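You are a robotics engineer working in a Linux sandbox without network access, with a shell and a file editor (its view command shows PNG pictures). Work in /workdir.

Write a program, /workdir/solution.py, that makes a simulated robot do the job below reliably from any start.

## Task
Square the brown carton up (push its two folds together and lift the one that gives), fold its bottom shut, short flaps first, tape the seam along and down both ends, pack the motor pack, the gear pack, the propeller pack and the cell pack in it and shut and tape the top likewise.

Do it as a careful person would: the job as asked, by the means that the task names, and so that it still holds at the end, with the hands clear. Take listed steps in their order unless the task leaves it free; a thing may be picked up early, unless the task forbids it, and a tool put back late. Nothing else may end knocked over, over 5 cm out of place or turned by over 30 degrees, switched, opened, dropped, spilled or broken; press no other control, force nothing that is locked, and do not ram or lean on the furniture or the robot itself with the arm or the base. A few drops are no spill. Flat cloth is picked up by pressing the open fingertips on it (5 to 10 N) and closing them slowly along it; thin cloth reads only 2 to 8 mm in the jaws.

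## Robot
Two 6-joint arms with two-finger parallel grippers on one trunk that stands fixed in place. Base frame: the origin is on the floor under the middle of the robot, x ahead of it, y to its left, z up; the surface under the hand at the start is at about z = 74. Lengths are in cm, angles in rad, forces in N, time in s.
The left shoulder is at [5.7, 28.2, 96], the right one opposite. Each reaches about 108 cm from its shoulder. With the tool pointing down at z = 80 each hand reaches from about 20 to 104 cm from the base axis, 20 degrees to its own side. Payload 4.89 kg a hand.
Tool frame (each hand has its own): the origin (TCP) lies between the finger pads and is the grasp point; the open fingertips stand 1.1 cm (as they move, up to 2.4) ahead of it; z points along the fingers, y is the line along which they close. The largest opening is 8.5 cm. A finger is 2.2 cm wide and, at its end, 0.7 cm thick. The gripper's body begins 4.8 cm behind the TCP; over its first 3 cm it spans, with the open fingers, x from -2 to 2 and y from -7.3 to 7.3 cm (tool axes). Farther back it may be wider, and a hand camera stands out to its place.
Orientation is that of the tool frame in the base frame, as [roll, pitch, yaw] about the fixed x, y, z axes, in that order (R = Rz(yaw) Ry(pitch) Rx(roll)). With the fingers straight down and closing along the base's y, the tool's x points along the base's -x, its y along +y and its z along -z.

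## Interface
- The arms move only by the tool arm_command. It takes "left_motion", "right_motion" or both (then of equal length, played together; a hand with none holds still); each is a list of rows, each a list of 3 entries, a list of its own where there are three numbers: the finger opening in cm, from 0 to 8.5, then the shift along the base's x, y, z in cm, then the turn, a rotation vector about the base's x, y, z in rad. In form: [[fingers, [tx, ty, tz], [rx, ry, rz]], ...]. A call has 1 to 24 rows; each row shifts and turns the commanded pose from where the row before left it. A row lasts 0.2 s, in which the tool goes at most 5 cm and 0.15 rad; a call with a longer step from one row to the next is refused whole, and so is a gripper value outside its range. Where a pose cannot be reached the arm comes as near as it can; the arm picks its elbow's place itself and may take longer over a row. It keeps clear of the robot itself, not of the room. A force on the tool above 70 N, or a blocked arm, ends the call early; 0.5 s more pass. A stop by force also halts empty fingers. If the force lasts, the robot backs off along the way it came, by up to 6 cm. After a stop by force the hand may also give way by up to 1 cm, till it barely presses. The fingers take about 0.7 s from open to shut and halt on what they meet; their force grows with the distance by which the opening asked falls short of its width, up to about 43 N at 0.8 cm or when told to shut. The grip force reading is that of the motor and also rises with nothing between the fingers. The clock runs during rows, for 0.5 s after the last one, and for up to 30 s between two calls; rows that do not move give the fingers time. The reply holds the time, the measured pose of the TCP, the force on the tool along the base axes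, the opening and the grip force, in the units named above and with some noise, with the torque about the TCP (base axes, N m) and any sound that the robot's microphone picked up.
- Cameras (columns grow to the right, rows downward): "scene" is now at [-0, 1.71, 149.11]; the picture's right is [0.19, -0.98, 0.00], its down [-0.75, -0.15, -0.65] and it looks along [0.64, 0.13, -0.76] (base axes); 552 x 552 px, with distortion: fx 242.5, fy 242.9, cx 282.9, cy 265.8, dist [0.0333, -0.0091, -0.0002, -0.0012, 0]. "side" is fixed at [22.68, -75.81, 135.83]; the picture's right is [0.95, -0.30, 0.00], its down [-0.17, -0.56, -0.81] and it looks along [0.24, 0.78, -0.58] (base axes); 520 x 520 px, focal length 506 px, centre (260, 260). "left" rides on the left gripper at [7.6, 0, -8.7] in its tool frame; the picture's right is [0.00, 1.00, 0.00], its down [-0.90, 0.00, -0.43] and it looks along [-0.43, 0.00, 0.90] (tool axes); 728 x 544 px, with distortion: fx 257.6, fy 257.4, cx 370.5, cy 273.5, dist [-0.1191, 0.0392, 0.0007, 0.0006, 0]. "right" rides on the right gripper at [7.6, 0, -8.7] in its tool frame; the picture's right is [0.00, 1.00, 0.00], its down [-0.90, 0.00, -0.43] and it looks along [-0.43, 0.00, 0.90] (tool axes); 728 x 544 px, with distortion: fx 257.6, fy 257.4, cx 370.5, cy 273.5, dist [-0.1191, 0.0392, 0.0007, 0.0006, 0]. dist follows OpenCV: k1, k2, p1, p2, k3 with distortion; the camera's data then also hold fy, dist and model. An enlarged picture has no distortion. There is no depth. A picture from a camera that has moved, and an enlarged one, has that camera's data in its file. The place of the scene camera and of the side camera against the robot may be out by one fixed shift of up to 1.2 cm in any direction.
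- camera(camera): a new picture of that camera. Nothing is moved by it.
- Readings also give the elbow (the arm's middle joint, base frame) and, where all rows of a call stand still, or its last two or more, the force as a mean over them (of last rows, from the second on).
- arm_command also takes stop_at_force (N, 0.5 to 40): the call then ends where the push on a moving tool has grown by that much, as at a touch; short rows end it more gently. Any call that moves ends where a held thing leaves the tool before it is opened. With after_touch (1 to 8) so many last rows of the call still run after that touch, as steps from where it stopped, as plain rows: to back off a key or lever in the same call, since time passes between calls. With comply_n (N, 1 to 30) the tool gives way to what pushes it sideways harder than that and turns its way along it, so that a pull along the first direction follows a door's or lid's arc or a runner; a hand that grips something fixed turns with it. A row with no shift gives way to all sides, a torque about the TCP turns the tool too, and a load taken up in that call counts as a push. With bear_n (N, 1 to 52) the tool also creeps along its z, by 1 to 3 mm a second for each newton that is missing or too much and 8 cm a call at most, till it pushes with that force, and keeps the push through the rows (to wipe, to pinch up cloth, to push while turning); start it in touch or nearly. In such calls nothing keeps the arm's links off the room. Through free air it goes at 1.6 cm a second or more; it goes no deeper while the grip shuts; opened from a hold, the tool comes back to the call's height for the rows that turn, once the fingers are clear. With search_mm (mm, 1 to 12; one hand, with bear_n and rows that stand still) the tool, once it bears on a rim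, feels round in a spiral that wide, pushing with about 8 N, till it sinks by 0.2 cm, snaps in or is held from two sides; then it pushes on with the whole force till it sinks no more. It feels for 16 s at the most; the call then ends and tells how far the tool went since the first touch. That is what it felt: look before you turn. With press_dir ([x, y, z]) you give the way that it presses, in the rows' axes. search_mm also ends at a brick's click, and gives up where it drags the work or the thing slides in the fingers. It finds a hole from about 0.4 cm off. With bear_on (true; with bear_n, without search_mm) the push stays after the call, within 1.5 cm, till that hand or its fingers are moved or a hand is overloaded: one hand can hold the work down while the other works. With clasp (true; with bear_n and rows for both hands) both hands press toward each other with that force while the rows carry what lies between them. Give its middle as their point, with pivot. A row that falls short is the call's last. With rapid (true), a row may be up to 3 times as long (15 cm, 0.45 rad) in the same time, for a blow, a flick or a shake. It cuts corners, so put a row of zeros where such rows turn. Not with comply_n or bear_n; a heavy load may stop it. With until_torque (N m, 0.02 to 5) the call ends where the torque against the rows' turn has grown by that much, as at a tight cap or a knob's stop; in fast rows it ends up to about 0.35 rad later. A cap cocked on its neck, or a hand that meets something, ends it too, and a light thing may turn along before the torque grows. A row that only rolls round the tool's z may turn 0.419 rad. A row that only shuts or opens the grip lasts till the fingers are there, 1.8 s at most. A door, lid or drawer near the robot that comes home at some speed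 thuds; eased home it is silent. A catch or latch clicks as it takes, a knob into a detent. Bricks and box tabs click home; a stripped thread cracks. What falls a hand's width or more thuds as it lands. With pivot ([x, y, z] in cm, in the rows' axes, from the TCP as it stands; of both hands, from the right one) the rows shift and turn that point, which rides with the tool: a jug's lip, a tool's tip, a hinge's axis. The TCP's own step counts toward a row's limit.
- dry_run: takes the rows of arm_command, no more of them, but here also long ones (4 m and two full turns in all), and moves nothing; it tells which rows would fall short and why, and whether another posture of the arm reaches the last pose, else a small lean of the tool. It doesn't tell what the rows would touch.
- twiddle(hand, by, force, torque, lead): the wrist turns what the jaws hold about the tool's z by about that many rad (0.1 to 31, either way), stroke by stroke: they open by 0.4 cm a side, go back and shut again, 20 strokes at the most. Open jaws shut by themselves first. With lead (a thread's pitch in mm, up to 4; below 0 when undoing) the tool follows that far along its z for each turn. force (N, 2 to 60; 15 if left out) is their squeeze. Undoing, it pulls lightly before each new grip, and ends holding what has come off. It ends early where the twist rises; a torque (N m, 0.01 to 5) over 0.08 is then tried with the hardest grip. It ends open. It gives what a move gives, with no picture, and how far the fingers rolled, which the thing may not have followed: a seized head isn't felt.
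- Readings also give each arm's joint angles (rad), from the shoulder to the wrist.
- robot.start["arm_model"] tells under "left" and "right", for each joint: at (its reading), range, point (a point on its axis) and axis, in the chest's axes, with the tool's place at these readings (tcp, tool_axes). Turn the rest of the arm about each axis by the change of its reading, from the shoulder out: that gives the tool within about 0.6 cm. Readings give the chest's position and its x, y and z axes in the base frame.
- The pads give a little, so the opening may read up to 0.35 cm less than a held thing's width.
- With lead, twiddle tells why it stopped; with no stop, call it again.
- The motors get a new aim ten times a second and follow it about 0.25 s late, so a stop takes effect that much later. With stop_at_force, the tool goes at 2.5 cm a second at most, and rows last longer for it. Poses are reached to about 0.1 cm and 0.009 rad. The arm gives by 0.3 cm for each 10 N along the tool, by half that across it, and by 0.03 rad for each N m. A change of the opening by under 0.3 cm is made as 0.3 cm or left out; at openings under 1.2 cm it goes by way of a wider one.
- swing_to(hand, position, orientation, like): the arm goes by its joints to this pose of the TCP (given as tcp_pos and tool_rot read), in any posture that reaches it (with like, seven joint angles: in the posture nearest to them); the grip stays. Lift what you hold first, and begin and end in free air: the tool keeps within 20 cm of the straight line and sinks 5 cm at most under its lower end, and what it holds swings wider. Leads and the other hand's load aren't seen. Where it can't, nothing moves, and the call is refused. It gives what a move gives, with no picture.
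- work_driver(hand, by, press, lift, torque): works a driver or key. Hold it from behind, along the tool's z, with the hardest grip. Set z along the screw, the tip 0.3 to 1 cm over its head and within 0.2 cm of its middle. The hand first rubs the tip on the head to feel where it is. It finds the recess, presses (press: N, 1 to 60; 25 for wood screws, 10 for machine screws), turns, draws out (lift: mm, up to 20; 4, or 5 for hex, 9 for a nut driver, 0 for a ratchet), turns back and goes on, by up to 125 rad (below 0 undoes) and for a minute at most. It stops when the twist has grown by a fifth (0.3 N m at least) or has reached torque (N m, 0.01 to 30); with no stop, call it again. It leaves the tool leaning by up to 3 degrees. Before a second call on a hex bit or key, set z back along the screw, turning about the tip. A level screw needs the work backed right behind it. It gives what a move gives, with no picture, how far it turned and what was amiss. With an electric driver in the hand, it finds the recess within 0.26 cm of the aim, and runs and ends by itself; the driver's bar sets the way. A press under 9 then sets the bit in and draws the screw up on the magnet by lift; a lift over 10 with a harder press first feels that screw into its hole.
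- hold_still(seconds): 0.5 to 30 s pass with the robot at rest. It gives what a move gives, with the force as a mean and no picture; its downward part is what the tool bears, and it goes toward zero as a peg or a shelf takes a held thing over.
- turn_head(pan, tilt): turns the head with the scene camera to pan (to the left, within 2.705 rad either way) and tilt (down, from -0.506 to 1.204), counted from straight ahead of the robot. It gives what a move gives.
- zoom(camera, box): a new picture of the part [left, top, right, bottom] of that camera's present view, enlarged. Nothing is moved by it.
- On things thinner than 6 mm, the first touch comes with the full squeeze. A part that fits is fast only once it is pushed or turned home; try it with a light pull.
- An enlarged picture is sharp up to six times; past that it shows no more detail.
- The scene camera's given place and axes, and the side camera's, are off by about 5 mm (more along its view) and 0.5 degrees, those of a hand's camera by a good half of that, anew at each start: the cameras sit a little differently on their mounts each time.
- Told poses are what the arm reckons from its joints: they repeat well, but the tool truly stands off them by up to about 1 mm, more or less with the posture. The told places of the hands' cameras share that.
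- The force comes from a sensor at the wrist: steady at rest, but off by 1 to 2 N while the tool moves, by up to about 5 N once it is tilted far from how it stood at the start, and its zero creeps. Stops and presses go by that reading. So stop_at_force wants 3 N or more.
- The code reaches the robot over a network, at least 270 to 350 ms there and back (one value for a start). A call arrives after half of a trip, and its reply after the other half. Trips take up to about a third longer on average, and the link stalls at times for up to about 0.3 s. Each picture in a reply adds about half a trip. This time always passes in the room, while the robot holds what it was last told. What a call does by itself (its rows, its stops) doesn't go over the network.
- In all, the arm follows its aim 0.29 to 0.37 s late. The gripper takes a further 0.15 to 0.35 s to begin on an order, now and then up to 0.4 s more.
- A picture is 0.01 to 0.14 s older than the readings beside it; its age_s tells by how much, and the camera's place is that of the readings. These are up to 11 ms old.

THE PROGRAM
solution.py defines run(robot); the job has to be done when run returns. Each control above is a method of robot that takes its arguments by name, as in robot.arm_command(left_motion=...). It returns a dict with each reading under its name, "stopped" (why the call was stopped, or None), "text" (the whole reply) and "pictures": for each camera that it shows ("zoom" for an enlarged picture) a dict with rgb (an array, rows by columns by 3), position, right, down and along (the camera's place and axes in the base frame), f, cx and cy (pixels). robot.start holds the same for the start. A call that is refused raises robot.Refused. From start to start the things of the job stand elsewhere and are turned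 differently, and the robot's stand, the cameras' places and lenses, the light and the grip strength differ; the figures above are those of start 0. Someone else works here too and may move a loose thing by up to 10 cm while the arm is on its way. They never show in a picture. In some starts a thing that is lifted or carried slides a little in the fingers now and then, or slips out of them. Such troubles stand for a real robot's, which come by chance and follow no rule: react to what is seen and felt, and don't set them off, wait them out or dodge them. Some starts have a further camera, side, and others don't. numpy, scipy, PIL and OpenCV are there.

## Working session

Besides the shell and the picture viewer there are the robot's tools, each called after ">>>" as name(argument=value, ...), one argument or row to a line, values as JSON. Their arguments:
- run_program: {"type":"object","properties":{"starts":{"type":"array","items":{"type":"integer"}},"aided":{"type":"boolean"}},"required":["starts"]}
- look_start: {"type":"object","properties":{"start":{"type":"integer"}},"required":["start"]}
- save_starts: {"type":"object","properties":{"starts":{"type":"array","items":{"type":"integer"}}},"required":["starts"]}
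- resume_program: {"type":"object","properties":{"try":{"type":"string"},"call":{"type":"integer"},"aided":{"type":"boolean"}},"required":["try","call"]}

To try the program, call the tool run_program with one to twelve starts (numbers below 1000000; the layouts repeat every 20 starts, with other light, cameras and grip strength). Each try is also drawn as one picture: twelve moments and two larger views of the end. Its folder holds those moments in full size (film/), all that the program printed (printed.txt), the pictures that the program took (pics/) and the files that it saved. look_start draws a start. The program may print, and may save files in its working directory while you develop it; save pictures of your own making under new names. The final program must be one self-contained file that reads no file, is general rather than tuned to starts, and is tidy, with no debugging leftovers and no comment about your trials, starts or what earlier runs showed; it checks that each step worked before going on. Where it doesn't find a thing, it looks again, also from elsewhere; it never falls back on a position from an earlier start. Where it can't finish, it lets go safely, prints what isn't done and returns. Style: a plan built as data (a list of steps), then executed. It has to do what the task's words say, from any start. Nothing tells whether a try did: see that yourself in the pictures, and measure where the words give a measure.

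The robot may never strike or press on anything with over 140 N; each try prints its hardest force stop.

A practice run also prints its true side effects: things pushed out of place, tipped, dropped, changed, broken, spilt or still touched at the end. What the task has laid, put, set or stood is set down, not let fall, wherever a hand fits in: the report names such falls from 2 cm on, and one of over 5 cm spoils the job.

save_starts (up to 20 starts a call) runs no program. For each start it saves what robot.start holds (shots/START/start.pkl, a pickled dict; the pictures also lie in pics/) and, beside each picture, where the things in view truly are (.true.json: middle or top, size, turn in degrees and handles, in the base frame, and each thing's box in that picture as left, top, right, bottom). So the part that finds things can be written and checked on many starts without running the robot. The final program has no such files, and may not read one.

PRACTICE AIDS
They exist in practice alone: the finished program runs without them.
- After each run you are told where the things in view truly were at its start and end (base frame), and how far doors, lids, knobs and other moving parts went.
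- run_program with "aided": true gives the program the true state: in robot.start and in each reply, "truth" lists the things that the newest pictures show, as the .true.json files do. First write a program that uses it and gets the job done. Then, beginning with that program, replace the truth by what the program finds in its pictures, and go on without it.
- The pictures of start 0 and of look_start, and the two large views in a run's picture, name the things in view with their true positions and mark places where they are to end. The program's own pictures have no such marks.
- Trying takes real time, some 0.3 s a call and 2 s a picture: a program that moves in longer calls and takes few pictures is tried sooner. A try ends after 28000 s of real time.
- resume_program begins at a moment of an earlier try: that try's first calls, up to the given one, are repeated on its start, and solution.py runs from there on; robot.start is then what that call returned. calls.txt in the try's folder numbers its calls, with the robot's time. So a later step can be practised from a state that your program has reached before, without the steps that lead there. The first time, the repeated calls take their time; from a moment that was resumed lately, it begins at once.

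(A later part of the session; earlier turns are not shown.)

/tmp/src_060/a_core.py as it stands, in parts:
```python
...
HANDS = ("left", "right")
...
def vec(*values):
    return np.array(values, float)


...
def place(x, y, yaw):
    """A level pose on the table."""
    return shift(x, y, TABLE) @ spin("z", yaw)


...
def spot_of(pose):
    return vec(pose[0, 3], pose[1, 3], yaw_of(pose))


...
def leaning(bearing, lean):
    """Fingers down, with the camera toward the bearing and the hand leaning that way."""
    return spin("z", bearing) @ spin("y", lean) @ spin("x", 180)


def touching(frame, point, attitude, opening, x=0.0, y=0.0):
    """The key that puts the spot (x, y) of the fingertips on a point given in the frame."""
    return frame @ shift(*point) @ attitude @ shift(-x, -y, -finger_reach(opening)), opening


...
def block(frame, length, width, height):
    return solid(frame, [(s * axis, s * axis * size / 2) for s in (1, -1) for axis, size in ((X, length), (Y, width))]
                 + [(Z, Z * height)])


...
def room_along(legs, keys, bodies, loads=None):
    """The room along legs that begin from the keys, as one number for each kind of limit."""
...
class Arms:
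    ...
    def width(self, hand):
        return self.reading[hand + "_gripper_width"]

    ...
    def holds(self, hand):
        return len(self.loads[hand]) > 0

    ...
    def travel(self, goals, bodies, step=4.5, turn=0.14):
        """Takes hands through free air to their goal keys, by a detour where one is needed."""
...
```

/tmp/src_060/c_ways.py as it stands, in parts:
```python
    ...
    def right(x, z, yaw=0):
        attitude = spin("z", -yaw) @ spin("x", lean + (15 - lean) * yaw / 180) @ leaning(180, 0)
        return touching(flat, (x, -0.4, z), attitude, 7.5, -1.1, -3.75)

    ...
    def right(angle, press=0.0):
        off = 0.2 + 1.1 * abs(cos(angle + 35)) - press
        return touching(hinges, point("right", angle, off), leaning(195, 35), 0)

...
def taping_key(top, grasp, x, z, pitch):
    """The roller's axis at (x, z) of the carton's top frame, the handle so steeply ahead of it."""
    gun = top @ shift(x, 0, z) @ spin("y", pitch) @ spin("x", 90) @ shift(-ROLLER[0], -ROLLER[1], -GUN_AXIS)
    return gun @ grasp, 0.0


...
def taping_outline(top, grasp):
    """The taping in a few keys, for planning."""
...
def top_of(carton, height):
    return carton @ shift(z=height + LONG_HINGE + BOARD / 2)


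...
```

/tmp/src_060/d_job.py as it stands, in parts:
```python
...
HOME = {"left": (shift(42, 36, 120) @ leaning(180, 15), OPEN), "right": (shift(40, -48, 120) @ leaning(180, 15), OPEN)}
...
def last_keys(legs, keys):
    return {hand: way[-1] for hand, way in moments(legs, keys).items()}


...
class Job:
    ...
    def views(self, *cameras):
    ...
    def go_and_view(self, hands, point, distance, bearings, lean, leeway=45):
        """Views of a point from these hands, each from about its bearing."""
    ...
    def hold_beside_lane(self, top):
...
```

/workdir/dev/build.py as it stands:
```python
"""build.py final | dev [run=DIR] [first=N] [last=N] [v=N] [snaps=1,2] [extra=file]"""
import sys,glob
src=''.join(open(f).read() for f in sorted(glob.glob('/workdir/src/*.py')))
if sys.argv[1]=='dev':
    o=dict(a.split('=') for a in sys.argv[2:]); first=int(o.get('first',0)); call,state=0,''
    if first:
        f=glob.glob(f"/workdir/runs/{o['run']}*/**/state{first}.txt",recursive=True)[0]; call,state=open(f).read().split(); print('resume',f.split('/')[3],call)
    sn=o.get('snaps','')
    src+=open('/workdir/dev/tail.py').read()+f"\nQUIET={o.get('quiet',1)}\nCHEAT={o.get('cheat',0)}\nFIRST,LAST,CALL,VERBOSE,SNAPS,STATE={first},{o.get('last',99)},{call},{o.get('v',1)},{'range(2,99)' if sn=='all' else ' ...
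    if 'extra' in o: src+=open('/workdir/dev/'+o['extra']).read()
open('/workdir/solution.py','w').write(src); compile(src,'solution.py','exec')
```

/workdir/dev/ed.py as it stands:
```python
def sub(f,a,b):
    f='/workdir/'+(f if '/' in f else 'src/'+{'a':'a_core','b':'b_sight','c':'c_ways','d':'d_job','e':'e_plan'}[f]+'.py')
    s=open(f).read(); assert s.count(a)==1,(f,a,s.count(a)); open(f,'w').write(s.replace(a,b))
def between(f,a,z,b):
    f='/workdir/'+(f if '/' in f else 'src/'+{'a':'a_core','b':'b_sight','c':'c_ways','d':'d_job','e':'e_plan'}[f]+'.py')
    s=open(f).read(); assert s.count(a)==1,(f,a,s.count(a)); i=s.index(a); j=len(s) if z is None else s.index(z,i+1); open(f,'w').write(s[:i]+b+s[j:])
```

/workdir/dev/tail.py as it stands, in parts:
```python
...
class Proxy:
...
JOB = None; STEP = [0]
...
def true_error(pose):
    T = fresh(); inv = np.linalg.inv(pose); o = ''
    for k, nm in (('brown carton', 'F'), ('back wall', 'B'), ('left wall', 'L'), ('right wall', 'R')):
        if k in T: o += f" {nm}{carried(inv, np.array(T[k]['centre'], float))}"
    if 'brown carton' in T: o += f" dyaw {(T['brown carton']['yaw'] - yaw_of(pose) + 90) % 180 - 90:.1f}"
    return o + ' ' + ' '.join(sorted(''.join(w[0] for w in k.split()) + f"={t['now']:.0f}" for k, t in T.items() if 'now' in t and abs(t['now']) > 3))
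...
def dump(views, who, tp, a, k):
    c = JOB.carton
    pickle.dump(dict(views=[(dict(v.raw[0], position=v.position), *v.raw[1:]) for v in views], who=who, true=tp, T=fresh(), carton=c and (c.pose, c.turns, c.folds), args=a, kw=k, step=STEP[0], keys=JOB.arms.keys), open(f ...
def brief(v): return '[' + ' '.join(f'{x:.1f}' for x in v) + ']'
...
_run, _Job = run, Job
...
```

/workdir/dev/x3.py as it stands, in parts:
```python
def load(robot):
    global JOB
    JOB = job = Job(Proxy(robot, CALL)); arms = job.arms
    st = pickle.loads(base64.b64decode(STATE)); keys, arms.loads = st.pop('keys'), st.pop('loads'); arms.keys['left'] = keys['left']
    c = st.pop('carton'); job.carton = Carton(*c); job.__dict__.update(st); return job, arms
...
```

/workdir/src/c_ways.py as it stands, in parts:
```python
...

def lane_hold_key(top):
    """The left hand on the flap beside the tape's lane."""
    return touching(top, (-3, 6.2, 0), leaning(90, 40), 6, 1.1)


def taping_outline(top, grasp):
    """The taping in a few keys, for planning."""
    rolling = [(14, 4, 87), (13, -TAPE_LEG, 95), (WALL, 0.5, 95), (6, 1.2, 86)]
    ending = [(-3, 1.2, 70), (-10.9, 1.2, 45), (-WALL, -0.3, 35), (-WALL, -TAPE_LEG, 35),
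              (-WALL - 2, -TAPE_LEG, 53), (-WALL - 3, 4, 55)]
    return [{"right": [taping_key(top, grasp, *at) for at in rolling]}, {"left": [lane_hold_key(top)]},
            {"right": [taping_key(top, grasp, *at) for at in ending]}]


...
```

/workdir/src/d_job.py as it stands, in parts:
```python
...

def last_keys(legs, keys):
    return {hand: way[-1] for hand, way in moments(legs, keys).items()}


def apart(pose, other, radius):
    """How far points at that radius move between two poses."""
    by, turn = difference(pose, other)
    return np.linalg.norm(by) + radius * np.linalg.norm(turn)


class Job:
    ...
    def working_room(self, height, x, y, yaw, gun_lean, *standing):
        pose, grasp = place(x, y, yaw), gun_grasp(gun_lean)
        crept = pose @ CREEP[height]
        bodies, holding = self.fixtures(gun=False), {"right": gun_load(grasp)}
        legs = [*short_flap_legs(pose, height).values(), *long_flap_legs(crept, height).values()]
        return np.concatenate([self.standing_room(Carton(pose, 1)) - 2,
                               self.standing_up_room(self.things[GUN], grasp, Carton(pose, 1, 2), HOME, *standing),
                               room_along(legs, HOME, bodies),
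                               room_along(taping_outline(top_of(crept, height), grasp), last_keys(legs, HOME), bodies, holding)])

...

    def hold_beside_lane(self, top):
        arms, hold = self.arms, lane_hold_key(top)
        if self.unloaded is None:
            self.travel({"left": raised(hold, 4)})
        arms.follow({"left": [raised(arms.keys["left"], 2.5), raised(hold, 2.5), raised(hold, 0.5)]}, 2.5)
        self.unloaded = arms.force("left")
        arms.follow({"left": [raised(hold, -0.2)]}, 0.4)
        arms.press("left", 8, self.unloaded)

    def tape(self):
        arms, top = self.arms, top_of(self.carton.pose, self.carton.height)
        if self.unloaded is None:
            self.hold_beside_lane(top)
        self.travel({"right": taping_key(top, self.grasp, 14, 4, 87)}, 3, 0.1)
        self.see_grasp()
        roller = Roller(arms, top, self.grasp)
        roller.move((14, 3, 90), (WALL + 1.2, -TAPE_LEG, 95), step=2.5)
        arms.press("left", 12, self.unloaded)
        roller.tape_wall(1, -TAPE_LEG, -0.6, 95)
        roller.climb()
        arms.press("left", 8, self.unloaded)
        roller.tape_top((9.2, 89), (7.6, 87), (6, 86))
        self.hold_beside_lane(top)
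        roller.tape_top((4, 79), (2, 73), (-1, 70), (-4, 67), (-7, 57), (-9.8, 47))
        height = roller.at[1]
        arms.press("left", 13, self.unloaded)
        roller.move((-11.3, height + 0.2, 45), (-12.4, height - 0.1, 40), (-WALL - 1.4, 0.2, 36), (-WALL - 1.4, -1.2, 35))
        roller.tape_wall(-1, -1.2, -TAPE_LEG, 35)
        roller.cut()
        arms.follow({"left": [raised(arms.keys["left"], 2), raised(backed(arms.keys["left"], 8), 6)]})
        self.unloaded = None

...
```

View /workdir/pics/m.png

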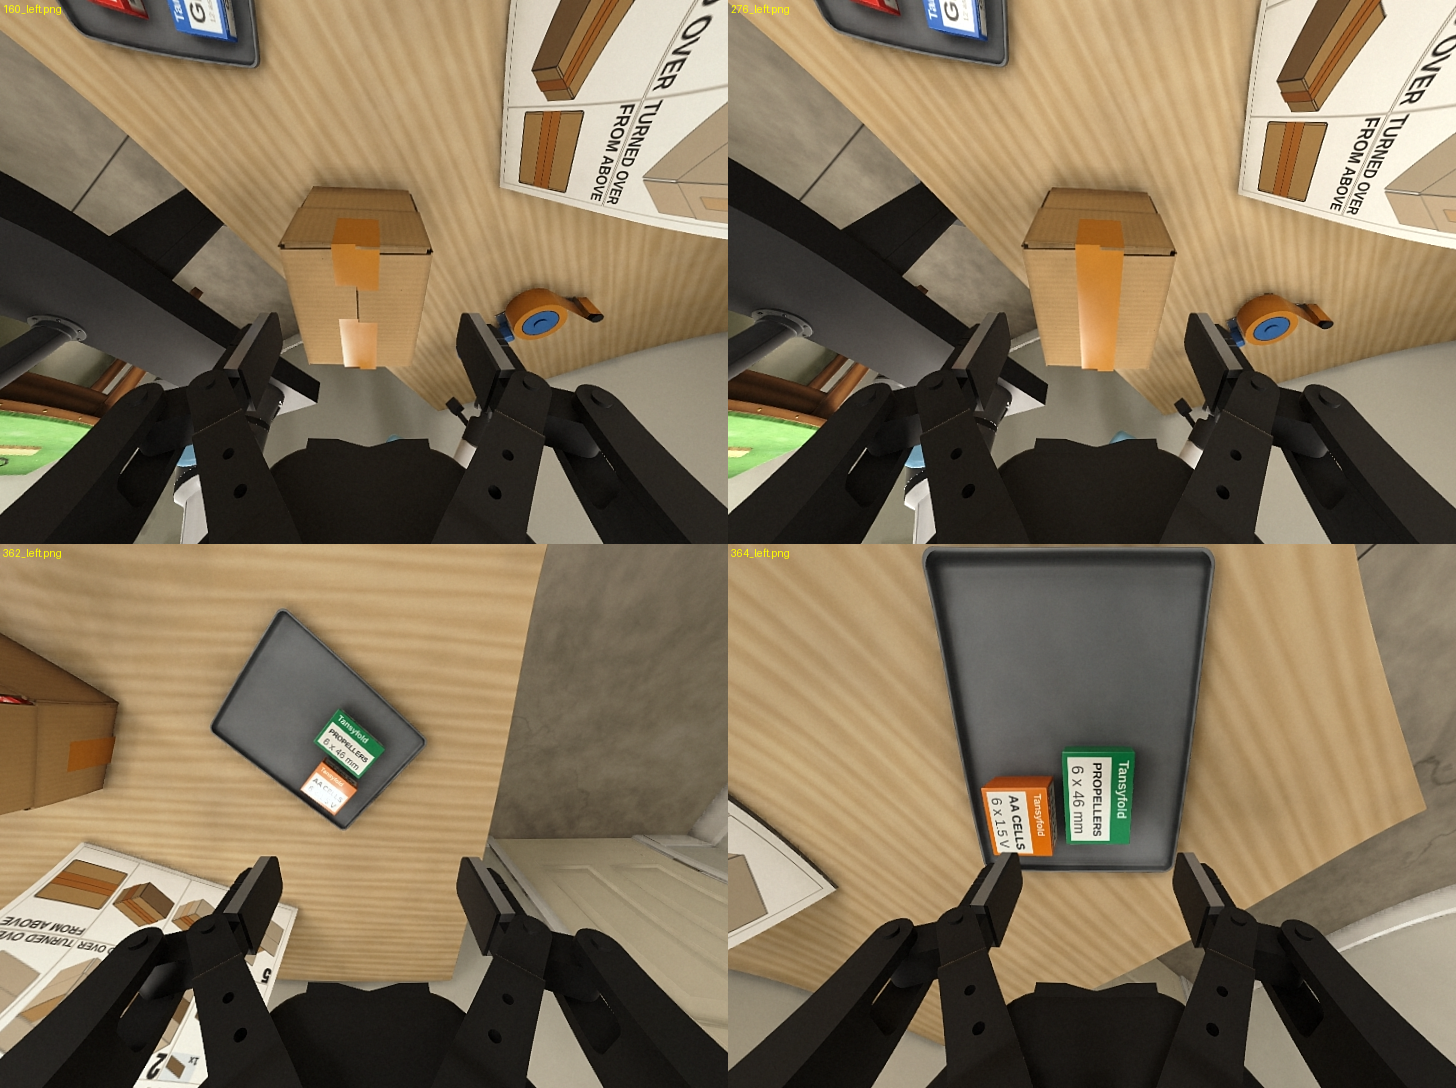

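```bash
cd /workdir; python3 dev/build.py dev v=2 last=13; cat runs/061_start50/printed.txt | head -3; python3 - <<'E'
import json,glob
for f in glob.glob('/workdir/shots/5/pics/*right.true.json'):
    d=json.load(open(f)); L=d if isinstance(d,list) else d.get('things',d)
    for t in L:
        if 'gun' in t['name'] or 'motor' in t['name']: print(t)
E
```

```text
Could not check the bottom's tape: the tape is missing on the left seam.
Could not tape the bottom: the right hand fell short of its way.
Could not pack the propeller pack: the fingers met something on their way to the propeller pack.
{'name': 'motor pack', 'centre': [47.3, 16.5, 75.9], 'size': [7.5, 4.8, 3.0], 'yaw': -15.0, 'tilt': 0, 'foot_top_z': [74.4, 77.4], 'box': [775, -83, 950, 78]}
{'name': 'blue tape gun', 'centre': [52.9, -63.1, 76.9], 'size': [30.7, 12.5, 5.8], 'yaw': -25.0, 'tilt': 0, 'foot_top_z': [74.0, 79.8], 'handles': [[43.7, -60.8, 76.9]], 'box': [83, -70, 230, 198]}
```

>>> run_program(
  starts=[50],
  aided=true,
)

```text
start 50: the program ran to its end; ended at 316 s after 130 calls; force stops 0; side effects: none; picture: runs/062_start50/film.png
truly, at the start (base frame, cm): brown carton middle [52.4, -9.2, 74.2], turned -82.0 degrees; motor pack middle [52.7, 19.3, 75.9], turned 49.0 degrees; brown carton inside top [48.5, -9.7, 81.8], turned -82.0 degrees; gear pack middle [59.5, 13.4, 75.7], turned 49.0 degrees; propeller pack middle [60.6, 28.4, 75.6], turned 49.0 degrees; cell pack middle [67.4, 22.5, 76.0], turned 49.0 degrees; packing tray middle [60.0, 20.9, 74.7], turned -41.0 degrees; brown carton back top flap middle [62.7, -22.9, 75.1], turned to 0.0 degrees (shut 90.0, open 0.0); brown carton back wall middle [54.4, -24.1, 75.1], turned to 178.0 degrees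 (shut 90.0, open 0.0); brown carton back bottom flap middle [46.1, -25.2, 75.1], turned to 0.0 degrees (shut 90.0, open 0.0); brown carton front top flap middle [60.7, -8.1, 74.2], turned to 0.0 degrees (shut 90.0, open 0.0); brown carton left top flap middle [59.9, -5.1, 74.8], turned to 0.0 degrees (shut 90.0, open 0.0); brown carton left wall middle [52.0, -6.2, 74.8], turned to 2.0 degrees (shut 90.0, open 0.0); brown carton front bottom flap middle [44.1, -10.4, 74.2], turned to 0.0 degrees (shut 90.0, open 0.0); brown carton left bottom flap middle [44.1, -7.3, 74.8], turned to 0.0 degrees (shut 90.0, open 0.0); blue tape gun middle [72.5, -56.1, 76.9], turned 3.0 degrees
truly, at the end (base frame, cm): brown carton middle [48.3, -18.5, 86.1], turned -127.0 degrees; motor pack middle [52.7, 19.3, 75.9], turned 49.0 degrees; brown carton inside top [54.4, -23.1, 90.1], turned -127.0 degrees; gear pack middle [59.5, 13.4, 75.7], turned 49.0 degrees; propeller pack middle [60.6, 28.4, 75.6], turned 49.0 degrees; cell pack middle [67.4, 22.5, 76.0], turned 49.0 degrees; brown carton right bottom flap middle [50.3, -28.9, 90.3], turned to 89.9 degrees (shut 90.0, open 0.0); brown carton left bottom flap middle [58.2, -17.7, 90.3], turned to 89.9 degrees (shut 90.0, open 0.0); brown carton back bottom flap middle [57.2, -25.9, 90.7], turned to 90.3 degrees (shut 90.0, open 0.0); brown carton right wall middle [47.9, -31.9, 86.1], turned to 87.5 degrees (shut 90.0, open 0.0); brown carton front bottom flap middle [51.3, -20.8, 90.7], turned to 90.3 degrees (shut 90.0, open 0.0); brown carton left wall middle [60.7, -14.8, 86.1], turned to 87.5 degrees (shut 90.0, open 0.0); brown carton back wall middle [60.2, -28.2, 86.1], turned to 92.5 degrees (shut 90.0, open 0.0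); brown carton right top flap middle [47.8, -31.9, 78.2], turned to -0.0 degrees (shut 90.0, open 0.0); brown carton left top flap middle [60.7, -14.8, 78.2], turned to 0.0 degrees (shut 90.0, open 0.0); brown carton back top flap middle [60.1, -28.1, 77.8], turned to 1.5 degrees (shut 90.0, open 0.0)
truly, parts that move: brown carton back top flap turns from 90 (shut) to 0 (open) degrees: 0 at the start, 0 to 6.1 on the way, 1.5 at the end; brown carton back wall turns from 90 (shut) to 0 (open) degrees: 178 at the start, 45 to 178 on the way, 92.5 at the end; brown carton back bottom flap turns from 90 (shut) to 0 (open) degrees: 0 at the start, -13.8 to 90.3 on the way, 90.3 at the end; brown carton front top flap turns from 90 (shut) to 0 (open) degrees: 0 at the start, 0 to 2.3 on the way, 0.6 at the end; brown carton left top flap turns from 90 (shut) to 0 (open) degrees: 0 at the start, 0 to 0 on the way, 0 at the end; brown carton left wall turns from 90 (shut) to 0 (open) degrees: 2 at the start, 2 to 135 on the way, 87.5 at the end; brown carton front bottom flap turns from 90 (shut) to 0 (open) degrees: 0 at the start, 0 to 90.3 on the way, 90.3 at the end; brown carton left bottom flap turns from 90 (shut) to 0 (open) degrees: 0 at the start, 0 to 90 on the way, 89.9 at the end
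.99 r[0.5 -1.1 -4.7]
#11 put the tape gun back after the bottom @118 280s
  119 285s travel:414 r15 l[-1.5 0.9 1.4] R[0.2 -0.5 -2.9]w2.19
  120 grasp slide 0.1 turn 0.6 fit 0.54 err [-0.1 -0.0 0.1]
  121 291s lay_gun_down:1472 r19 l[-1.2 1.2 1.5] R[-0.1 -0.2 -5.3]w2.19
  122 293s lay_gun_down:1473 r4 l[-1.3 1.0 1.6] R[0.2 -1.4 1.0]w2.19
  123 296s release:368 r1 l[-1.2 1.1 1.5] R[-0.3 -0.5 -1.4]w6.05
  124 298s lay_gun_down:1476 r3 l[-1.1 0.9 1.8] R[-0.6 0.0 -1.7]w8.53
  125 see_thing tape gun [62.2 -58.5 2.1] fit 0.47 err [1.0 0.2 -0.1]
#12 check the bottom's tape @125 298s
  126 305s travel:414 r24 L[-1.2 0.4 1.3]w8.48 r[-0.4 -0.2 -1.5]
  127 308s travel:414 r8 L[-1.0 1.5 0.4]w8.48 r[-0.5 -0.4 -1.6]
  128 carton 1,2 moved [0.3 0.2 1.4] fit 0.48 err [0.3 0.1 0.7] bbf=90 bw=92 fbf=90 lbf=90 lw=88
  129 315s travel:414 r24 l[-0.8 1.5 0.3] R[-0.2 -0.8 -0.1]w8.53
  130 carton 1,2 moved [-0.2 0.3 1.4] fit 0.29 err [-0.2 0.1 0.7] bbf=90 bw=92 fbf=90 lbf=90 lw=88 rbf=90 rw=88
END @130 315s
```

```bash
cd /workdir; sed -n 76,122p runs/061_start50/calls.txt | cut -c1-150; sed -n '/^#10/,/^#11/p' runs/062_start50/printed.txt | cut -c1-130
```

```text
76 207.8 s arm_command
77 208.2 s camera
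78 210.9 s arm_command
79 212.3 s arm_command
80 213.7 s arm_command
81 214.9 s arm_command
82 216.2 s arm_command
83 217.3 s arm_command
84 218.5 s arm_command
85 220.1 s arm_command
86 221.7 s arm_command
87 223.2 s arm_command
88 225.6 s arm_command
89 226.8 s arm_command
90 228.0 s arm_command
91 229.2 s arm_command
92 230.3 s arm_command
93 231.7 s arm_command
94 233.3 s arm_command
95 234.7 s arm_command
96 236.7 s arm_command
97 238.6 s arm_command
98 240.0 s arm_command
99 241.2 s arm_command
100 242.4 s arm_command
101 243.6 s arm_command
102 245.7 s arm_command
103 247.6 s arm_command
104 249.6 s arm_command
105 251.6 s arm_command
106 254.0 s arm_command
107 255.2 s arm_command
108 257.6 s arm_command
109 258.7 s arm_command
110 259.9 s arm_command
111 261.1 s arm_command
112 264.7 s arm_command
113 266.1 s arm_command
114 267.2 s arm_command
115 268.6 s arm_command
116 270.0 s arm_command
117 271.3 s arm_command
118 273.1 s arm_command
119 274.7 s arm_command
120 277.1 s arm_command
121 279.1 s arm_command
122 282.8 s arm_command
#10 tape the bottom @71 201s
  72 207s travel:414 r24 l[-0.2 2.1 12.4] R[0.3 -1.5 -3.6]w2.19
  73 209s travel:414 r2 l[-0.1 2.4 12.6] R[0.2 -1.7 -3.3]w2.19
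  74 grasp slide 0.2 turn 4.6 fit 0.51 err [-0.0 0.0 0.2]
  75 212s move:1055 r6 l[0.3 2.1 12.3] R[0.4 -1.1 -3.1]w2.19 [13.07 -5.8  95.  ]
  76 213s move:1055 r2 l[0.8 2.6 12.4] R[0.3 -1.3 -3.4]w2.19 [12.18 -5.8  95.  ]
  77 214s move:1055 r1 l[0.1 2.8 12.8] R[3.6 -1.2 -3.0]w2.19 [11.83 -5.8  95.  ]
  78 216s move:1055 r1 l[-0.1 2.7 12.6] R[4.3 -1.8 -2.8]w2.19 [11.51 -5.8  95.  ]
  79 217s move:1055 r1 l[-0.6 3.6 12.9] R[4.5 -1.4 -2.4]w2.19 [11.28 -5.8  95.  ]
  80 218s move:1055 r1 l[-2.2 3.3 13.1] R[5.2 -1.7 -4.1]w2.19 [11.08 -5.8  95.  ]
  81 219s move:1055 r1 l[-2.3 3.3 13.3] R[6.0 -1.5 -3.0]w2.19 [10.95 -5.8  95.  ]
  82 221s move:1055 r3 l[-2.9 2.7 13.1] R[5.4 -1.5 -3.9]w2.19 [10.94 -4.07 95.  ] heard: rip
  83 222s move:1055 r3 l[-3.3 2.5 13.1] R[5.0 -1.4 -4.1]w2.19 [10.9  -2.33 95.  ] heard: rip
  84 224s move:1055 r3 l[-3.6 2.3 13.1] R[5.3 -1.2 -3.8]w2.19 [10.85 -0.6  95.  ] heard: rip
  85 226s move:1055 r7 l[-2.3 2.6 12.5] R[0.5 -0.8 -3.3]w2.19 [10.   1.7 90. ] heard: rip
  86 228s press:376 r1 L[-2.0 3.1 11.2]w7.05 r[0.5 -0.9 -3.3]
  87 229s press:376 r1 L[-2.0 3.0 9.3]w6.99 r[0.3 -0.9 -3.4]
  88 230s move:1055 r1 l[-2.0 3.1 9.4] R[0.5 -0.8 -3.4]w2.19 [10.    1.43 90.  ]
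  89 231s move:1055 r1 l[-1.9 2.7 9.4] R[1.0 -1.3 1.7]w2.19 [10.    1.16 90.  ]
  90 232s move:1055 r1 l[-2.0 2.5 9.4] R[1.2 -1.5 2.9]w2.19 [10.    1.09 90.  ]
  91 234s move:1055 r2 l[-1.8 2.2 8.9] R[1.2 -1.5 4.9]w2.19 [ 9.2   1.02 89.  ]
  92 235s move:1055 r3 l[-1.6 2.2 8.9] R[1.3 -1.2 4.6]w2.19 [ 7.6  1.  87. ] heard: rip
  93 237s move:1055 r2 l[-1.3 2.2 9.0] R[1.6 -1.1 7.5]w2.19 [ 6.    0.97 86.  ] heard: rip
  94 238s hold_beside_lane:1494 r7 L[-2.3 1.0 1.5]w5.99 r[0.9 -1.3 -2.0] STOP row 3 (left hand): the held thing left the tool; 
  95 240s hold_beside_lane:1494 r5 L[-1.2 0.6 2.0]w5.99 r[0.5 -1.4 -3.1]
  96 242s hold_beside_lane:1496 r2 L[-1.0 1.3 4.6]w5.99 r[0.8 -1.5 -3.6]
  97 243s press:376 r1 L[-0.6 2.1 8.5]w5.99 r[0.7 -1.5 -3.4]
  98 244s press:376 r1 L[-0.6 2.1 8.5]w5.99 r[0.7 -1.4 -3.4]
  99 246s press:376 r1 L[-0.7 2.1 10.5]w6.05 r[0.4 -1.6 -3.3]
  100 247s move:1055 r1 l[-0.4 1.6 10.1] R[1.5 -1.6 11.1]w2.19 [ 6.   0.7 86. ]
  101 249s move:1055 r5 l[0.2 2.4 10.1] R[2.1 -1.0 7.0]w2.19 [ 4.    0.82 79.  ] heard: rip
  102 251s move:1055 r5 l[-0.0 2.0 10.3] R[1.7 -1.5 5.0]w2.19 [ 2.    0.84 73.  ] heard: rip
  103 253s move:1055 r5 l[-0.3 1.8 10.2] R[1.6 -0.5 5.1]w2.19 [-1.    0.82 70.  ] heard: rip
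  104 255s move:1055 r5 l[-0.3 1.8 10.4] R[1.5 -1.6 4.5]w2.19 [-4.   0.8 67. ] heard: rip
  105 257s move:1055 r7 l[0.0 2.1 10.3] R[0.6 -1.2 3.2]w2.19 [-7.    0.77 57.  ] heard: rip
  106 260s move:1055 r7 l[0.0 1.9 10.6] R[1.0 -1.5 0.0]w2.19 [-9.8   0.71 47.  ] heard: rip
  107 261s press:376 r1 L[-0.7 1.9 12.4]w6.05 r[0.7 -1.5 0.2]
  108 262s press:376 r1 L[-0.7 2.1 14.1]w6.08 r[0.7 -1.5 0.4]
  109 266s move:1055 r14 l[-0.7 2.2 14.1] R[0.2 -1.5 -4.5]w2.19 [-13.28  -1.2   35.  ]
  110 267s move:1055 r2 l[-0.7 1.7 14.3] R[-1.0 -1.5 -5.6]w2.19 [-12.18  -1.2   35.  ]
  111 268s move:1055 r1 l[-0.4 1.6 14.0] R[-5.5 -1.5 -2.8]w2.19 [-11.83  -1.2   35.  ] heard: rip
  112 270s move:1055 r2 l[-0.2 1.6 14.1] R[-4.8 -1.8 -3.1]w2.19 [-11.82  -2.73  35.  ] heard: rip
  113 271s move:1055 r2 l[-0.1 1.4 14.2] R[-4.4 -1.5 -2.8]w2.19 [-11.78  -4.27  35.  ] heard: rip
  114 272s move:1055 r2 l[-0.2 1.5 14.0] R[-4.9 -1.7 -2.8]w2.19 [-11.72  -5.8   35.  ]
  115 274s move:1055 r4 l[-0.4 1.2 13.9] R[-3.2 -1.7 -5.5]w2.19 [-11.72  -5.8   43.  ]
  116 276s move:1055 r3 l[-0.4 2.0 14.0] R[-1.4 -1.5 -4.9]w2.19 [-11.96  -5.8   49.  ] heard: snap
  117 278s move:1055 r7 l[-0.8 1.9 14.1] R[0.3 -1.7 -4.6]w2.19 [-15.72   4.    55.  ]
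  118 280s tape:1519 r5 L[-1.1 0.8 1.9]w5.99 r[0.5 -1.1 -4.7]
#11 put the tape gun back after the bottom @118 280s
```

```bash
cd /workdir; python3 - <<'E'
exec(open('dev/ed.py').read())
sub('c','''def lane_hold_key(top):''','''def seam_hold_key(top):
    """The left hand with a finger on each long flap, at the seam's far end."""
    return touching(top, (-9, 1.9, 0), leaning(60, 42), 7, 1.1, -3.8)


def lane_hold_key(top):''')
sub('c','''    return [{"right": [taping_key(top, grasp, *at) for at in rolling]}, {"left": [lane_hold_key(top)]},
            {"right": [taping_key(top, grasp, *at) for at in ending]}]''','''    return [{"left": [hold(top)], "right": [taping_key(top, grasp, *at) for at in stations]}
            for hold, stations in ((seam_hold_key, rolling), (lane_hold_key, rolling[-1:] + ending))]''')
sub('d','''    def hold_beside_lane(self, top):
        arms, hold = self.arms, lane_hold_key(top)
''','''    def hold_flaps(self, hold):
        arms = self.arms
''')
sub('d','''            self.hold_beside_lane(top)
        self.travel''','''            self.hold_flaps(seam_hold_key(top))
        self.travel''')
sub('d','self.hold_beside_lane(top)','self.hold_flaps(lane_hold_key(top))')
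sub('d','room_along(taping_outline(top_of(crept, height), grasp), last_keys(legs, HOME), bodies, holding)','room_along(taping_outline(top_of(crept, height), grasp), HOME, bodies, holding)')
between('d','def last_keys','def apart','')
E
cat > dev/slip.py <<'E'

# ---- practice slips: the fingers open in mid-move
import zlib
SLIP = dict(n=0, left=None, rng=None)
_getattr = Proxy.__getattr__
def slip_getattr(s, name):
    call = _getattr(s, name)
    if name != 'arm_command': return call
    def slipping(**kw):
        if SLIP['rng'] is None:
            SLIP['rng'] = np.random.default_rng(zlib.crc32(np.ascontiguousarray(s.start['pictures']['scene']['rgb'][::9, ::9]).tobytes()) + SEED if 'scene' in s.start.get('pictures', {}) else SEED)
        who = [x.function for x in inspect.stack()[1:4] if x.function not in ('follow', 'grip')][0]
        for hand, span in SLIP_SPAN.items():
            rows = kw.get(hand + '_motion')
            if rows and JOB.arms.holds(hand) and 'stop_at_force' not in kw and who in SLIP_IN and SLIP['n'] < SLIP_MAX and STEP[0] in SLIP_STEPS:
                if SLIP['left'] is None: SLIP['left'] = int(SLIP['rng'].integers(*span))
                k = SLIP['left']; SLIP['left'] -= len(rows)
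                if k < len(rows):
                    k = min(k, 21); SLIP['left'] = None; SLIP['n'] += 1; w = min(8.5, JOB.arms.width(hand) + 1.0)
                    new = {m: [list(r) for r in v[:k + 3]] for m, v in kw.items() if m.endswith('motion')}
                    for r in new[hand + '_motion'][k:]: r[0] = w
                    call(**new); s.hold_still(seconds=1)
                    r = dict(call(**{hand + '_motion': [[rows[0][0], [0, 0, 0], [0, 0, 0]]]}))
                    r['stopped'] = f'stopped in row {k + 1} ({hand} hand): the held thing left the tool'
                    print(f'  {s.n} SLIP in {who} hand at {np.array(r[hand + "_tcp_pos"])}')
                    return r
        return call(**kw)
    return slipping
Proxy.__getattr__ = slip_getattr
SEED, SLIP_MAX, SLIP_STEPS, SLIP_IN, SLIP_SPAN = 0, 1, range(99), ('travel', 'take_gun', 'lay_gun_down', 'pack'), {'right': (5, 100)}
E
cat dev/slip.py > dev/x20.py; cat >> dev/x20.py <<'E'
SLIP_SPAN = {'right': (18, 75)}
_withdraw = _Job.withdraw
def withdraw(job, hands):
    _withdraw(job, hands)
    if not SLIP['n']: return
    job.withdraw = None
    _withdraw(job, ['left']); job.arms.travel(HOME, [block(place(130, 0, 0), 180, 300, 24)])
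    job.robot.turn_head(pan=-0.6, tilt=0.9); V = job.views('scene', *HANDS); t = JOB.robot.T.get('blue tape gun'); print('GUN', t, brief(spot_of(job.carton.pose)), true_error(job.carton.pose))
    for b in (150, 215):
        V += job.go_and_view(['right'], vec(*t['centre']), 38, [b], 20, 10)
    print('GUN', JOB.robot.T.get('blue tape gun')); dump(V, 'drop', None, (), dict(gun=JOB.robot.T.get('blue tape gun')))
    raise Stop
_Job.withdraw = withdraw
E
python3 dev/build.py dev v=0 last=12 extra=x20.py
```

```text
(no output)
```

>>> run_program(
  starts=[60,61,63,64,65,66,68,69,72,74,76,78],
  aided=true,
)

```text
start 60: the program ran to its end; ended at 282 s after 104 calls; force stops 0; side effects: none; picture: runs/063_start60/film.png
truly, at the start (base frame, cm): brown carton middle [42.0, -12.7, 74.2], turned -119.0 degrees; motor pack middle [53.4, 13.5, 75.9], turned 118.0 degrees; brown carton inside top [38.5, -10.8, 81.8], turned -119.0 degrees; gear pack middle [61.4, 17.7, 75.7], turned 118.0 degrees; propeller pack middle [47.8, 24.2, 75.6], turned 118.0 degrees; cell pack middle [55.8, 28.3, 76.0], turned 118.0 degrees; carton leaflet middle [76.3, -17.7, 87.3], turned -92.0 degrees; packing tray middle [54.6, 20.9, 74.7], turned 28.0 degrees; blue tape gun middle [44.4, -49.2, 76.9], turned -9.0 degrees; brown carton front top flap middle [49.3, -16.7, 74.2], turned to 0.0 degrees (shut 90.0, open 0.0); brown carton left top flap middle [50.4, -13.9, 74.8], turned to 0.0 degrees (shut 90.0, open 0.0); brown carton back top flap middle [42.1, -29.8, 75.1], turned to 0.0 degrees (shut 90.0, open 0.0); brown carton left wall middle [43.5, -10.0, 74.8], turned to 2.0 degrees (shut 90.0, open 0.0)
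truly, at the end (base frame, cm): brown carton middle [36.9, -10.8, 86.1], turned -113.0 degrees; motor pack middle [53.4, 13.5, 75.9], turned 118.0 degrees; brown carton inside top [44.0, -13.7, 90.1], turned -113.0 degrees; gear pack middle [61.4, 17.7, 75.7], turned 118.0 degrees; propeller pack middle [47.8, 24.2, 75.6], turned 118.0 degrees; cell pack middle [55.8, 28.3, 76.0], turned 118.0 degrees; brown carton back bottom flap middle [48.3, -15.6, 93.1], turned to 51.8 degrees (shut 90.0, open 0.0); brown carton back wall middle [51.0, -16.8, 86.1], turned to 90.4 degrees (shut 90.0, open 0.0); brown carton right bottom flap middle [41.3, -20.1, 90.5], turned to 87.3 degrees (shut 90.0, open 0.0); blue tape gun middle [67.3, -26.3, 76.7], turned -90.0 degrees; brown carton right wall middle [39.8, -23.6, 86.1], turned to 89.6 degrees (shut 90.0, open 0.0); brown carton front bottom flap middle [39.6, -11.9, 93.1], turned to 51.6 degrees (shut 90.0, open 0.0); brown carton left bottom flap middle [46.6, -7.4, 90.5], turned to 87.3 degrees (shut 90.0, open 0.0); brown carton back top flap middle [51.0, -16.8, 77.8], turned to 0.7 degrees (shut 90.0, open 0.0); carton leaflet middle [81.5, -17.4, 87.3], turned -89.0 degrees; brown carton right top flap middle [39.8, -23.6, 78.2], turned to 0.0 degrees (shut 90.0, open 0.0)
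truly, parts that move: brown carton front top flap turns from 90 (shut) to 0 (open) degrees: 0 at the start, 0 to 2.7 on the way, 2 at the end; brown carton left top flap turns from 90 (shut) to 0 (open) degrees: 0 at the start, 0 to 0 on the way, 0 at the end; brown carton back top flap turns from 90 (shut) to 0 (open) degrees: 0 at the start, 0 to 9 on the way, 0.7 at the end; brown carton left wall turns from 90 (shut) to 0 (open) degrees: 2 at the start, 2 to 135 on the way, 89.6 at the end; brown carton back wall turns from 90 (shut) to 0 (open) degrees: 178 at the start, 45 to 178 on the way, 90.4 at the end; brown carton right wall turns from 90 (shut) to 0 (open) degrees: 2 at the start, 2 to 135 on the way, 89.6 at the end; brown carton back bottom flap turns from 90 (shut) to 0 (open) degrees: 0 at the start, -13.5 to 90.3 on the way, 51.8 at the end; brown carton left bottom flap turns from 90 (shut) to 0 (open) degrees: 0 at the start, 0 to 94 on the way, 87.3 at the end
1 1.3] bw=93 lbf=94 lw=87 rbf=95 rw=87
#8 see where the bottom's seam lies @76 211s
  78 carton 1,2 moved [0.1 -1.2 -0.4] fit 0.34 err [-0.0 -0.3 -0.1] bbf=90 btf=7 bw=93 fbf=89 lbf=90 lw=87 rbf=90
#9 take the tape gun for the bottom @78 211s
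  81 see_thing tape gun [34.4 -49.3 -9.6] fit 0.49 err [0.4 0.0 0.6]
  85 grasp slide 0.7 turn 1.2 fit 0.89 err [-0.2 0.0 0.2]
#10 tape the bottom @87 239s
  90 SLIP in travel hand at [ 51.62 -23.27 116.43]
Could not tape the bottom: what the right hand held has slipped out.
GUN {'name': 'blue tape gun', 'centre': [67.3, -26.3, 76.7], 'size': [30.7, 12.5, 5.8], 'yaw': -90.0, 'tilt': 176, 'foot_top_z': [72.7, 80.8], 'handles': [[69.0, -17.0, 76.1]], 'n': 94} [46.0 -15.5 61.9]  F[-0.12 10.22 12.1 ] R[-10.05   1.64  12.1 ] dyaw 5.1 bbf=52 rbf=87 rw=90
GUN {'name': 'blue tape gun', 'centre': [67.3, -26.3, 76.7], 'size': [30.7, 12.5, 5.8], 'yaw': -90.0, 'tilt': 176, 'foot_top_z': [72.7, 80.8], 'handles': [[69.0, -17.0, 76.1]], 'n': 104}
END @104 281s

start 61: the program ran to its end; ended at 342 s after 124 calls; force stops 0; side effects: none; picture: runs/063_start61/film.png
truly, at the start (base frame, cm): brown carton middle [46.0, 1.7, 74.2], turned -75.0 degrees; motor pack middle [46.2, 23.9, 75.9], turned 111.0 degrees; brown carton inside top [42.2, 0.7, 81.8], turned -75.0 degrees; gear pack middle [54.6, 27.1, 75.7], turned 111.0 degrees; propeller pack middle [41.9, 35.1, 75.6], turned 111.0 degrees; cell pack middle [50.3, 38.3, 76.0], turned 111.0 degrees; packing tray middle [48.3, 31.1, 74.7], turned 21.0 degrees; brown carton back top flap middle [57.9, -10.7, 75.1], turned to 0.0 degrees (shut 90.0, open 0.0); brown carton back wall middle [49.8, -12.8, 75.1], turned to 178.0 degrees (shut 90.0, open 0.0); brown carton front top flap middle [54.1, 3.8, 74.2], turned to 0.0 degrees (shut 90.0, open 0.0); brown carton left top flap middle [53.0, 6.6, 74.8], turned to 0.0 degrees (shut 90.0, open 0.0); brown carton left wall middle [45.3, 4.6,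 74.8], turned to 2.0 degrees (shut 90.0, open 0.0); carton leaflet middle [82.0, -6.5, 87.3], turned -73.0 degrees; brown carton back bottom flap middle [41.7, -14.9, 75.1], turned to 0.0 degrees (shut 90.0, open 0.0); brown carton front bottom flap middle [37.9, -0.4, 74.2], turned to 0.0 degrees (shut 90.0, open 0.0); brown carton left bottom flap middle [37.5, 2.6, 74.8], turned to 0.0 degrees (shut 90.0, open 0.0)
truly, at the end (base frame, cm): brown carton middle [40.7, -15.0, 86.1], turned -103.0 degrees; motor pack middle [46.2, 23.9, 75.9], turned 111.0 degrees; brown carton inside top [48.1, -16.7, 90.1], turned -103.0 degrees; gear pack middle [54.6, 27.1, 75.7], turned 111.0 degrees; propeller pack middle [41.9, 35.1, 75.6], turned 111.0 degrees; cell pack middle [50.3, 38.3, 76.0], turned 111.0 degrees; brown carton right bottom flap middle [46.7, -23.5, 90.5], turned to 87.8 degrees (shut 90.0, open 0.0); brown carton right wall middle [45.8, -27.2, 86.1], turned to 89.0 degrees (shut 90.0, open 0.0); brown carton back bottom flap middle [52.7, -18.0, 93.1], turned to 51.9 degrees (shut 90.0, open 0.0)
truly, parts that move: brown carton back top flap turns from 90 (shut) to 0 (open) degrees: 0 at the start, 0 to 8.5 on the way, 0.5 at the end; brown carton back wall turns from 90 (shut) to 0 (open) degrees: 178 at the start, 45 to 178 on the way, 91 at the end; brown carton front top flap turns from 90 (shut) to 0 (open) degrees: 0 at the start, 0 to 2.6 on the way, 2 at the end; brown carton left top flap turns from 90 (shut) to 0 (open) degrees: 0 at the start, 0 to 0 on the way, 0 at the end; brown carton left wall turns from 90 (shut) to 0 (open) degrees: 2 at the start, 2 to 135 on the way, 89 at the end; brown carton back bottom flap turns from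 90 (shut) to 0 (open) degrees: 0 at the start, -15 to 90.3 on the way, 51.9 at the end; brown carton front bottom flap turns from 90 (shut) to 0 (open) degrees: 0 at the start, 0 to 90 on the way, 51.9 at the end; brown carton left bottom flap turns from 90 (shut) to 0 (open) degrees: 0 at the start, 0 to 95.3 on the way, 87.8 at the end
 lw=87 rbf=90 rw=87
  101 carton 1,2 moved [0.2 2.1 14.4] fit 0.18 err [0.0 -0.5 0.3] bbf=90 bw=93 fbf=90 lbf=90 lw=87 rbf=90 rw=87
#9 take the tape gun for the bottom @101 283s
  search legs_for [ 34.   0. -16.] room 0.9 at 13
  104 see_thing tape gun [41.3 -52.6 8.8] fit -0.23
  106 from_above tape gun [25.4 -33.3 -151.6] fit 0.08
  109 see_thing tape gun [24.1 -38.6 -119.7] fit 0.28
  111 from_above tape gun [38.0 -62.0 -6.9] fit 0.16
Could not take the tape gun for the bottom: the tape gun is not to be seen.
GUN {'name': 'blue tape gun', 'centre': [52.6, -50.0, 92.6], 'size': [30.7, 12.5, 5.8], 'yaw': 1.0, 'tilt': 74, 'foot_top_z': [77.0, 108.1], 'handles': [[50.0, -51.8, 101.5]], 'n': 91} [49.6 -18.1 74.3]  F[ 0.54  9.35 12.1 ] R[-9.82  1.13 12.1 ] dyaw 2.7 bbf=52 fbf=52 rbf=88 rw=89
GUN {'name': 'blue tape gun', 'centre': [52.6, -50.0, 92.6], 'size': [30.7, 12.5, 5.8], 'yaw': 1.0, 'tilt': 74, 'foot_top_z': [77.0, 108.1], 'handles': [[50.0, -51.8, 101.5]], 'n': 91}
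END @124 341s

start 63: the program ran to its end; ended at 307 s after 130 calls; force stops 0; side effects: none; picture: runs/063_start63/film.png
truly, at the start (base frame, cm): brown carton middle [50.5, -13.5, 74.2], turned -82.0 degrees; motor pack middle [58.8, 16.3, 75.9], turned -164.0 degrees; brown carton inside top [46.5, -14.1, 81.8], turned -82.0 degrees; gear pack middle [56.3, 24.9, 75.7], turned -164.0 degrees; propeller pack middle [47.3, 12.9, 75.6], turned -164.0 degrees; cell pack middle [44.8, 21.6, 76.0], turned -164.0 degrees; brown carton back top flap middle [60.9, -27.1, 75.1], turned to 0.0 degrees (shut 90.0, open 0.0); packing tray middle [51.8, 18.9, 74.7], turned 106.0 degrees; blue tape gun middle [54.4, -52.8, 76.9], turned 15.0 degrees; brown carton back wall middle [52.7, -28.3, 75.1], turned to 178.0 degrees (shut 90.0, open 0.0); brown carton back bottom flap middle [44.4, -29.6, 75.1], turned to 0.0 degrees (shut 90.0, open 0.0); brown carton front top flap middle [58.7, -12.3, 74.2], turned to 0.0 degrees (shut 90.0, open 0.0); brown carton left top flap middle [57.9, -9.3, 74.8], turned to 0.0 degrees (shut 90.0, open 0.0); carton leaflet middle [89.0, -5.2, 87.3], turned -94.0 degrees; brown carton left wall middle [50.0, -10.5, 74.8], turned to 2.0 degrees (shut 90.0, open 0.0); brown carton front bottom flap middle [42.2, -14.7, 74.2], turned to 0.0 degrees (shut 90.0, open 0.0)
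truly, at the end (base frame, cm): brown carton middle [45.2, -16.1, 86.1], turned -121.0 degrees; motor pack middle [58.8, 16.3, 75.9], turned -164.0 degrees; brown carton inside top [51.8, -20.1, 90.1], turned -121.0 degrees; gear pack middle [56.3, 24.9, 75.7], turned -164.0 degrees; propeller pack middle [47.3, 12.9, 75.6], turned -164.0 degrees; cell pack middle [44.8, 21.6, 76.0], turned -164.0 degrees; blue tape gun middle [55.5, -52.7, 76.9], turned 18.0 degrees; brown carton front bottom flap middle [48.5, -18.1, 90.7], turned to 90.3 degrees (shut 90.0, open 0.0); brown carton right bottom flap middle [48.2, -26.3, 90.3], turned to 90.0 degrees (shut 90.0, open 0.0); brown carton left bottom flap middle [55.1, -14.4, 90.3], turned to 90.0 degrees (shut 90.0, open 0.0); brown carton back bottom flap middle [54.7, -22.6, 90.7], turned to 90.3 degrees (shut 90.0, open 0.0); brown carton right wall middle [46.1, -29.5, 86.1], turned to 87.5 degrees (shut 90.0, open 0.0); brown carton left wall middle [57.2, -11.3, 86.1], turned to 87.5 degrees (shut 90.0, open 0.0); brown carton back wall middle [58.0, -24.6, 86.1], turned to 92.5 degrees (shut 90.0, open 0.0); brown carton front top flap middle [45.3, -16.2, 77.8], turned to 2.0 degrees (shut 90.0, open 0.0); brown carton right top flap middle [46.0, -29.5, 78.2], turned to -0.0 degrees (shut 90.0, open 0.0)
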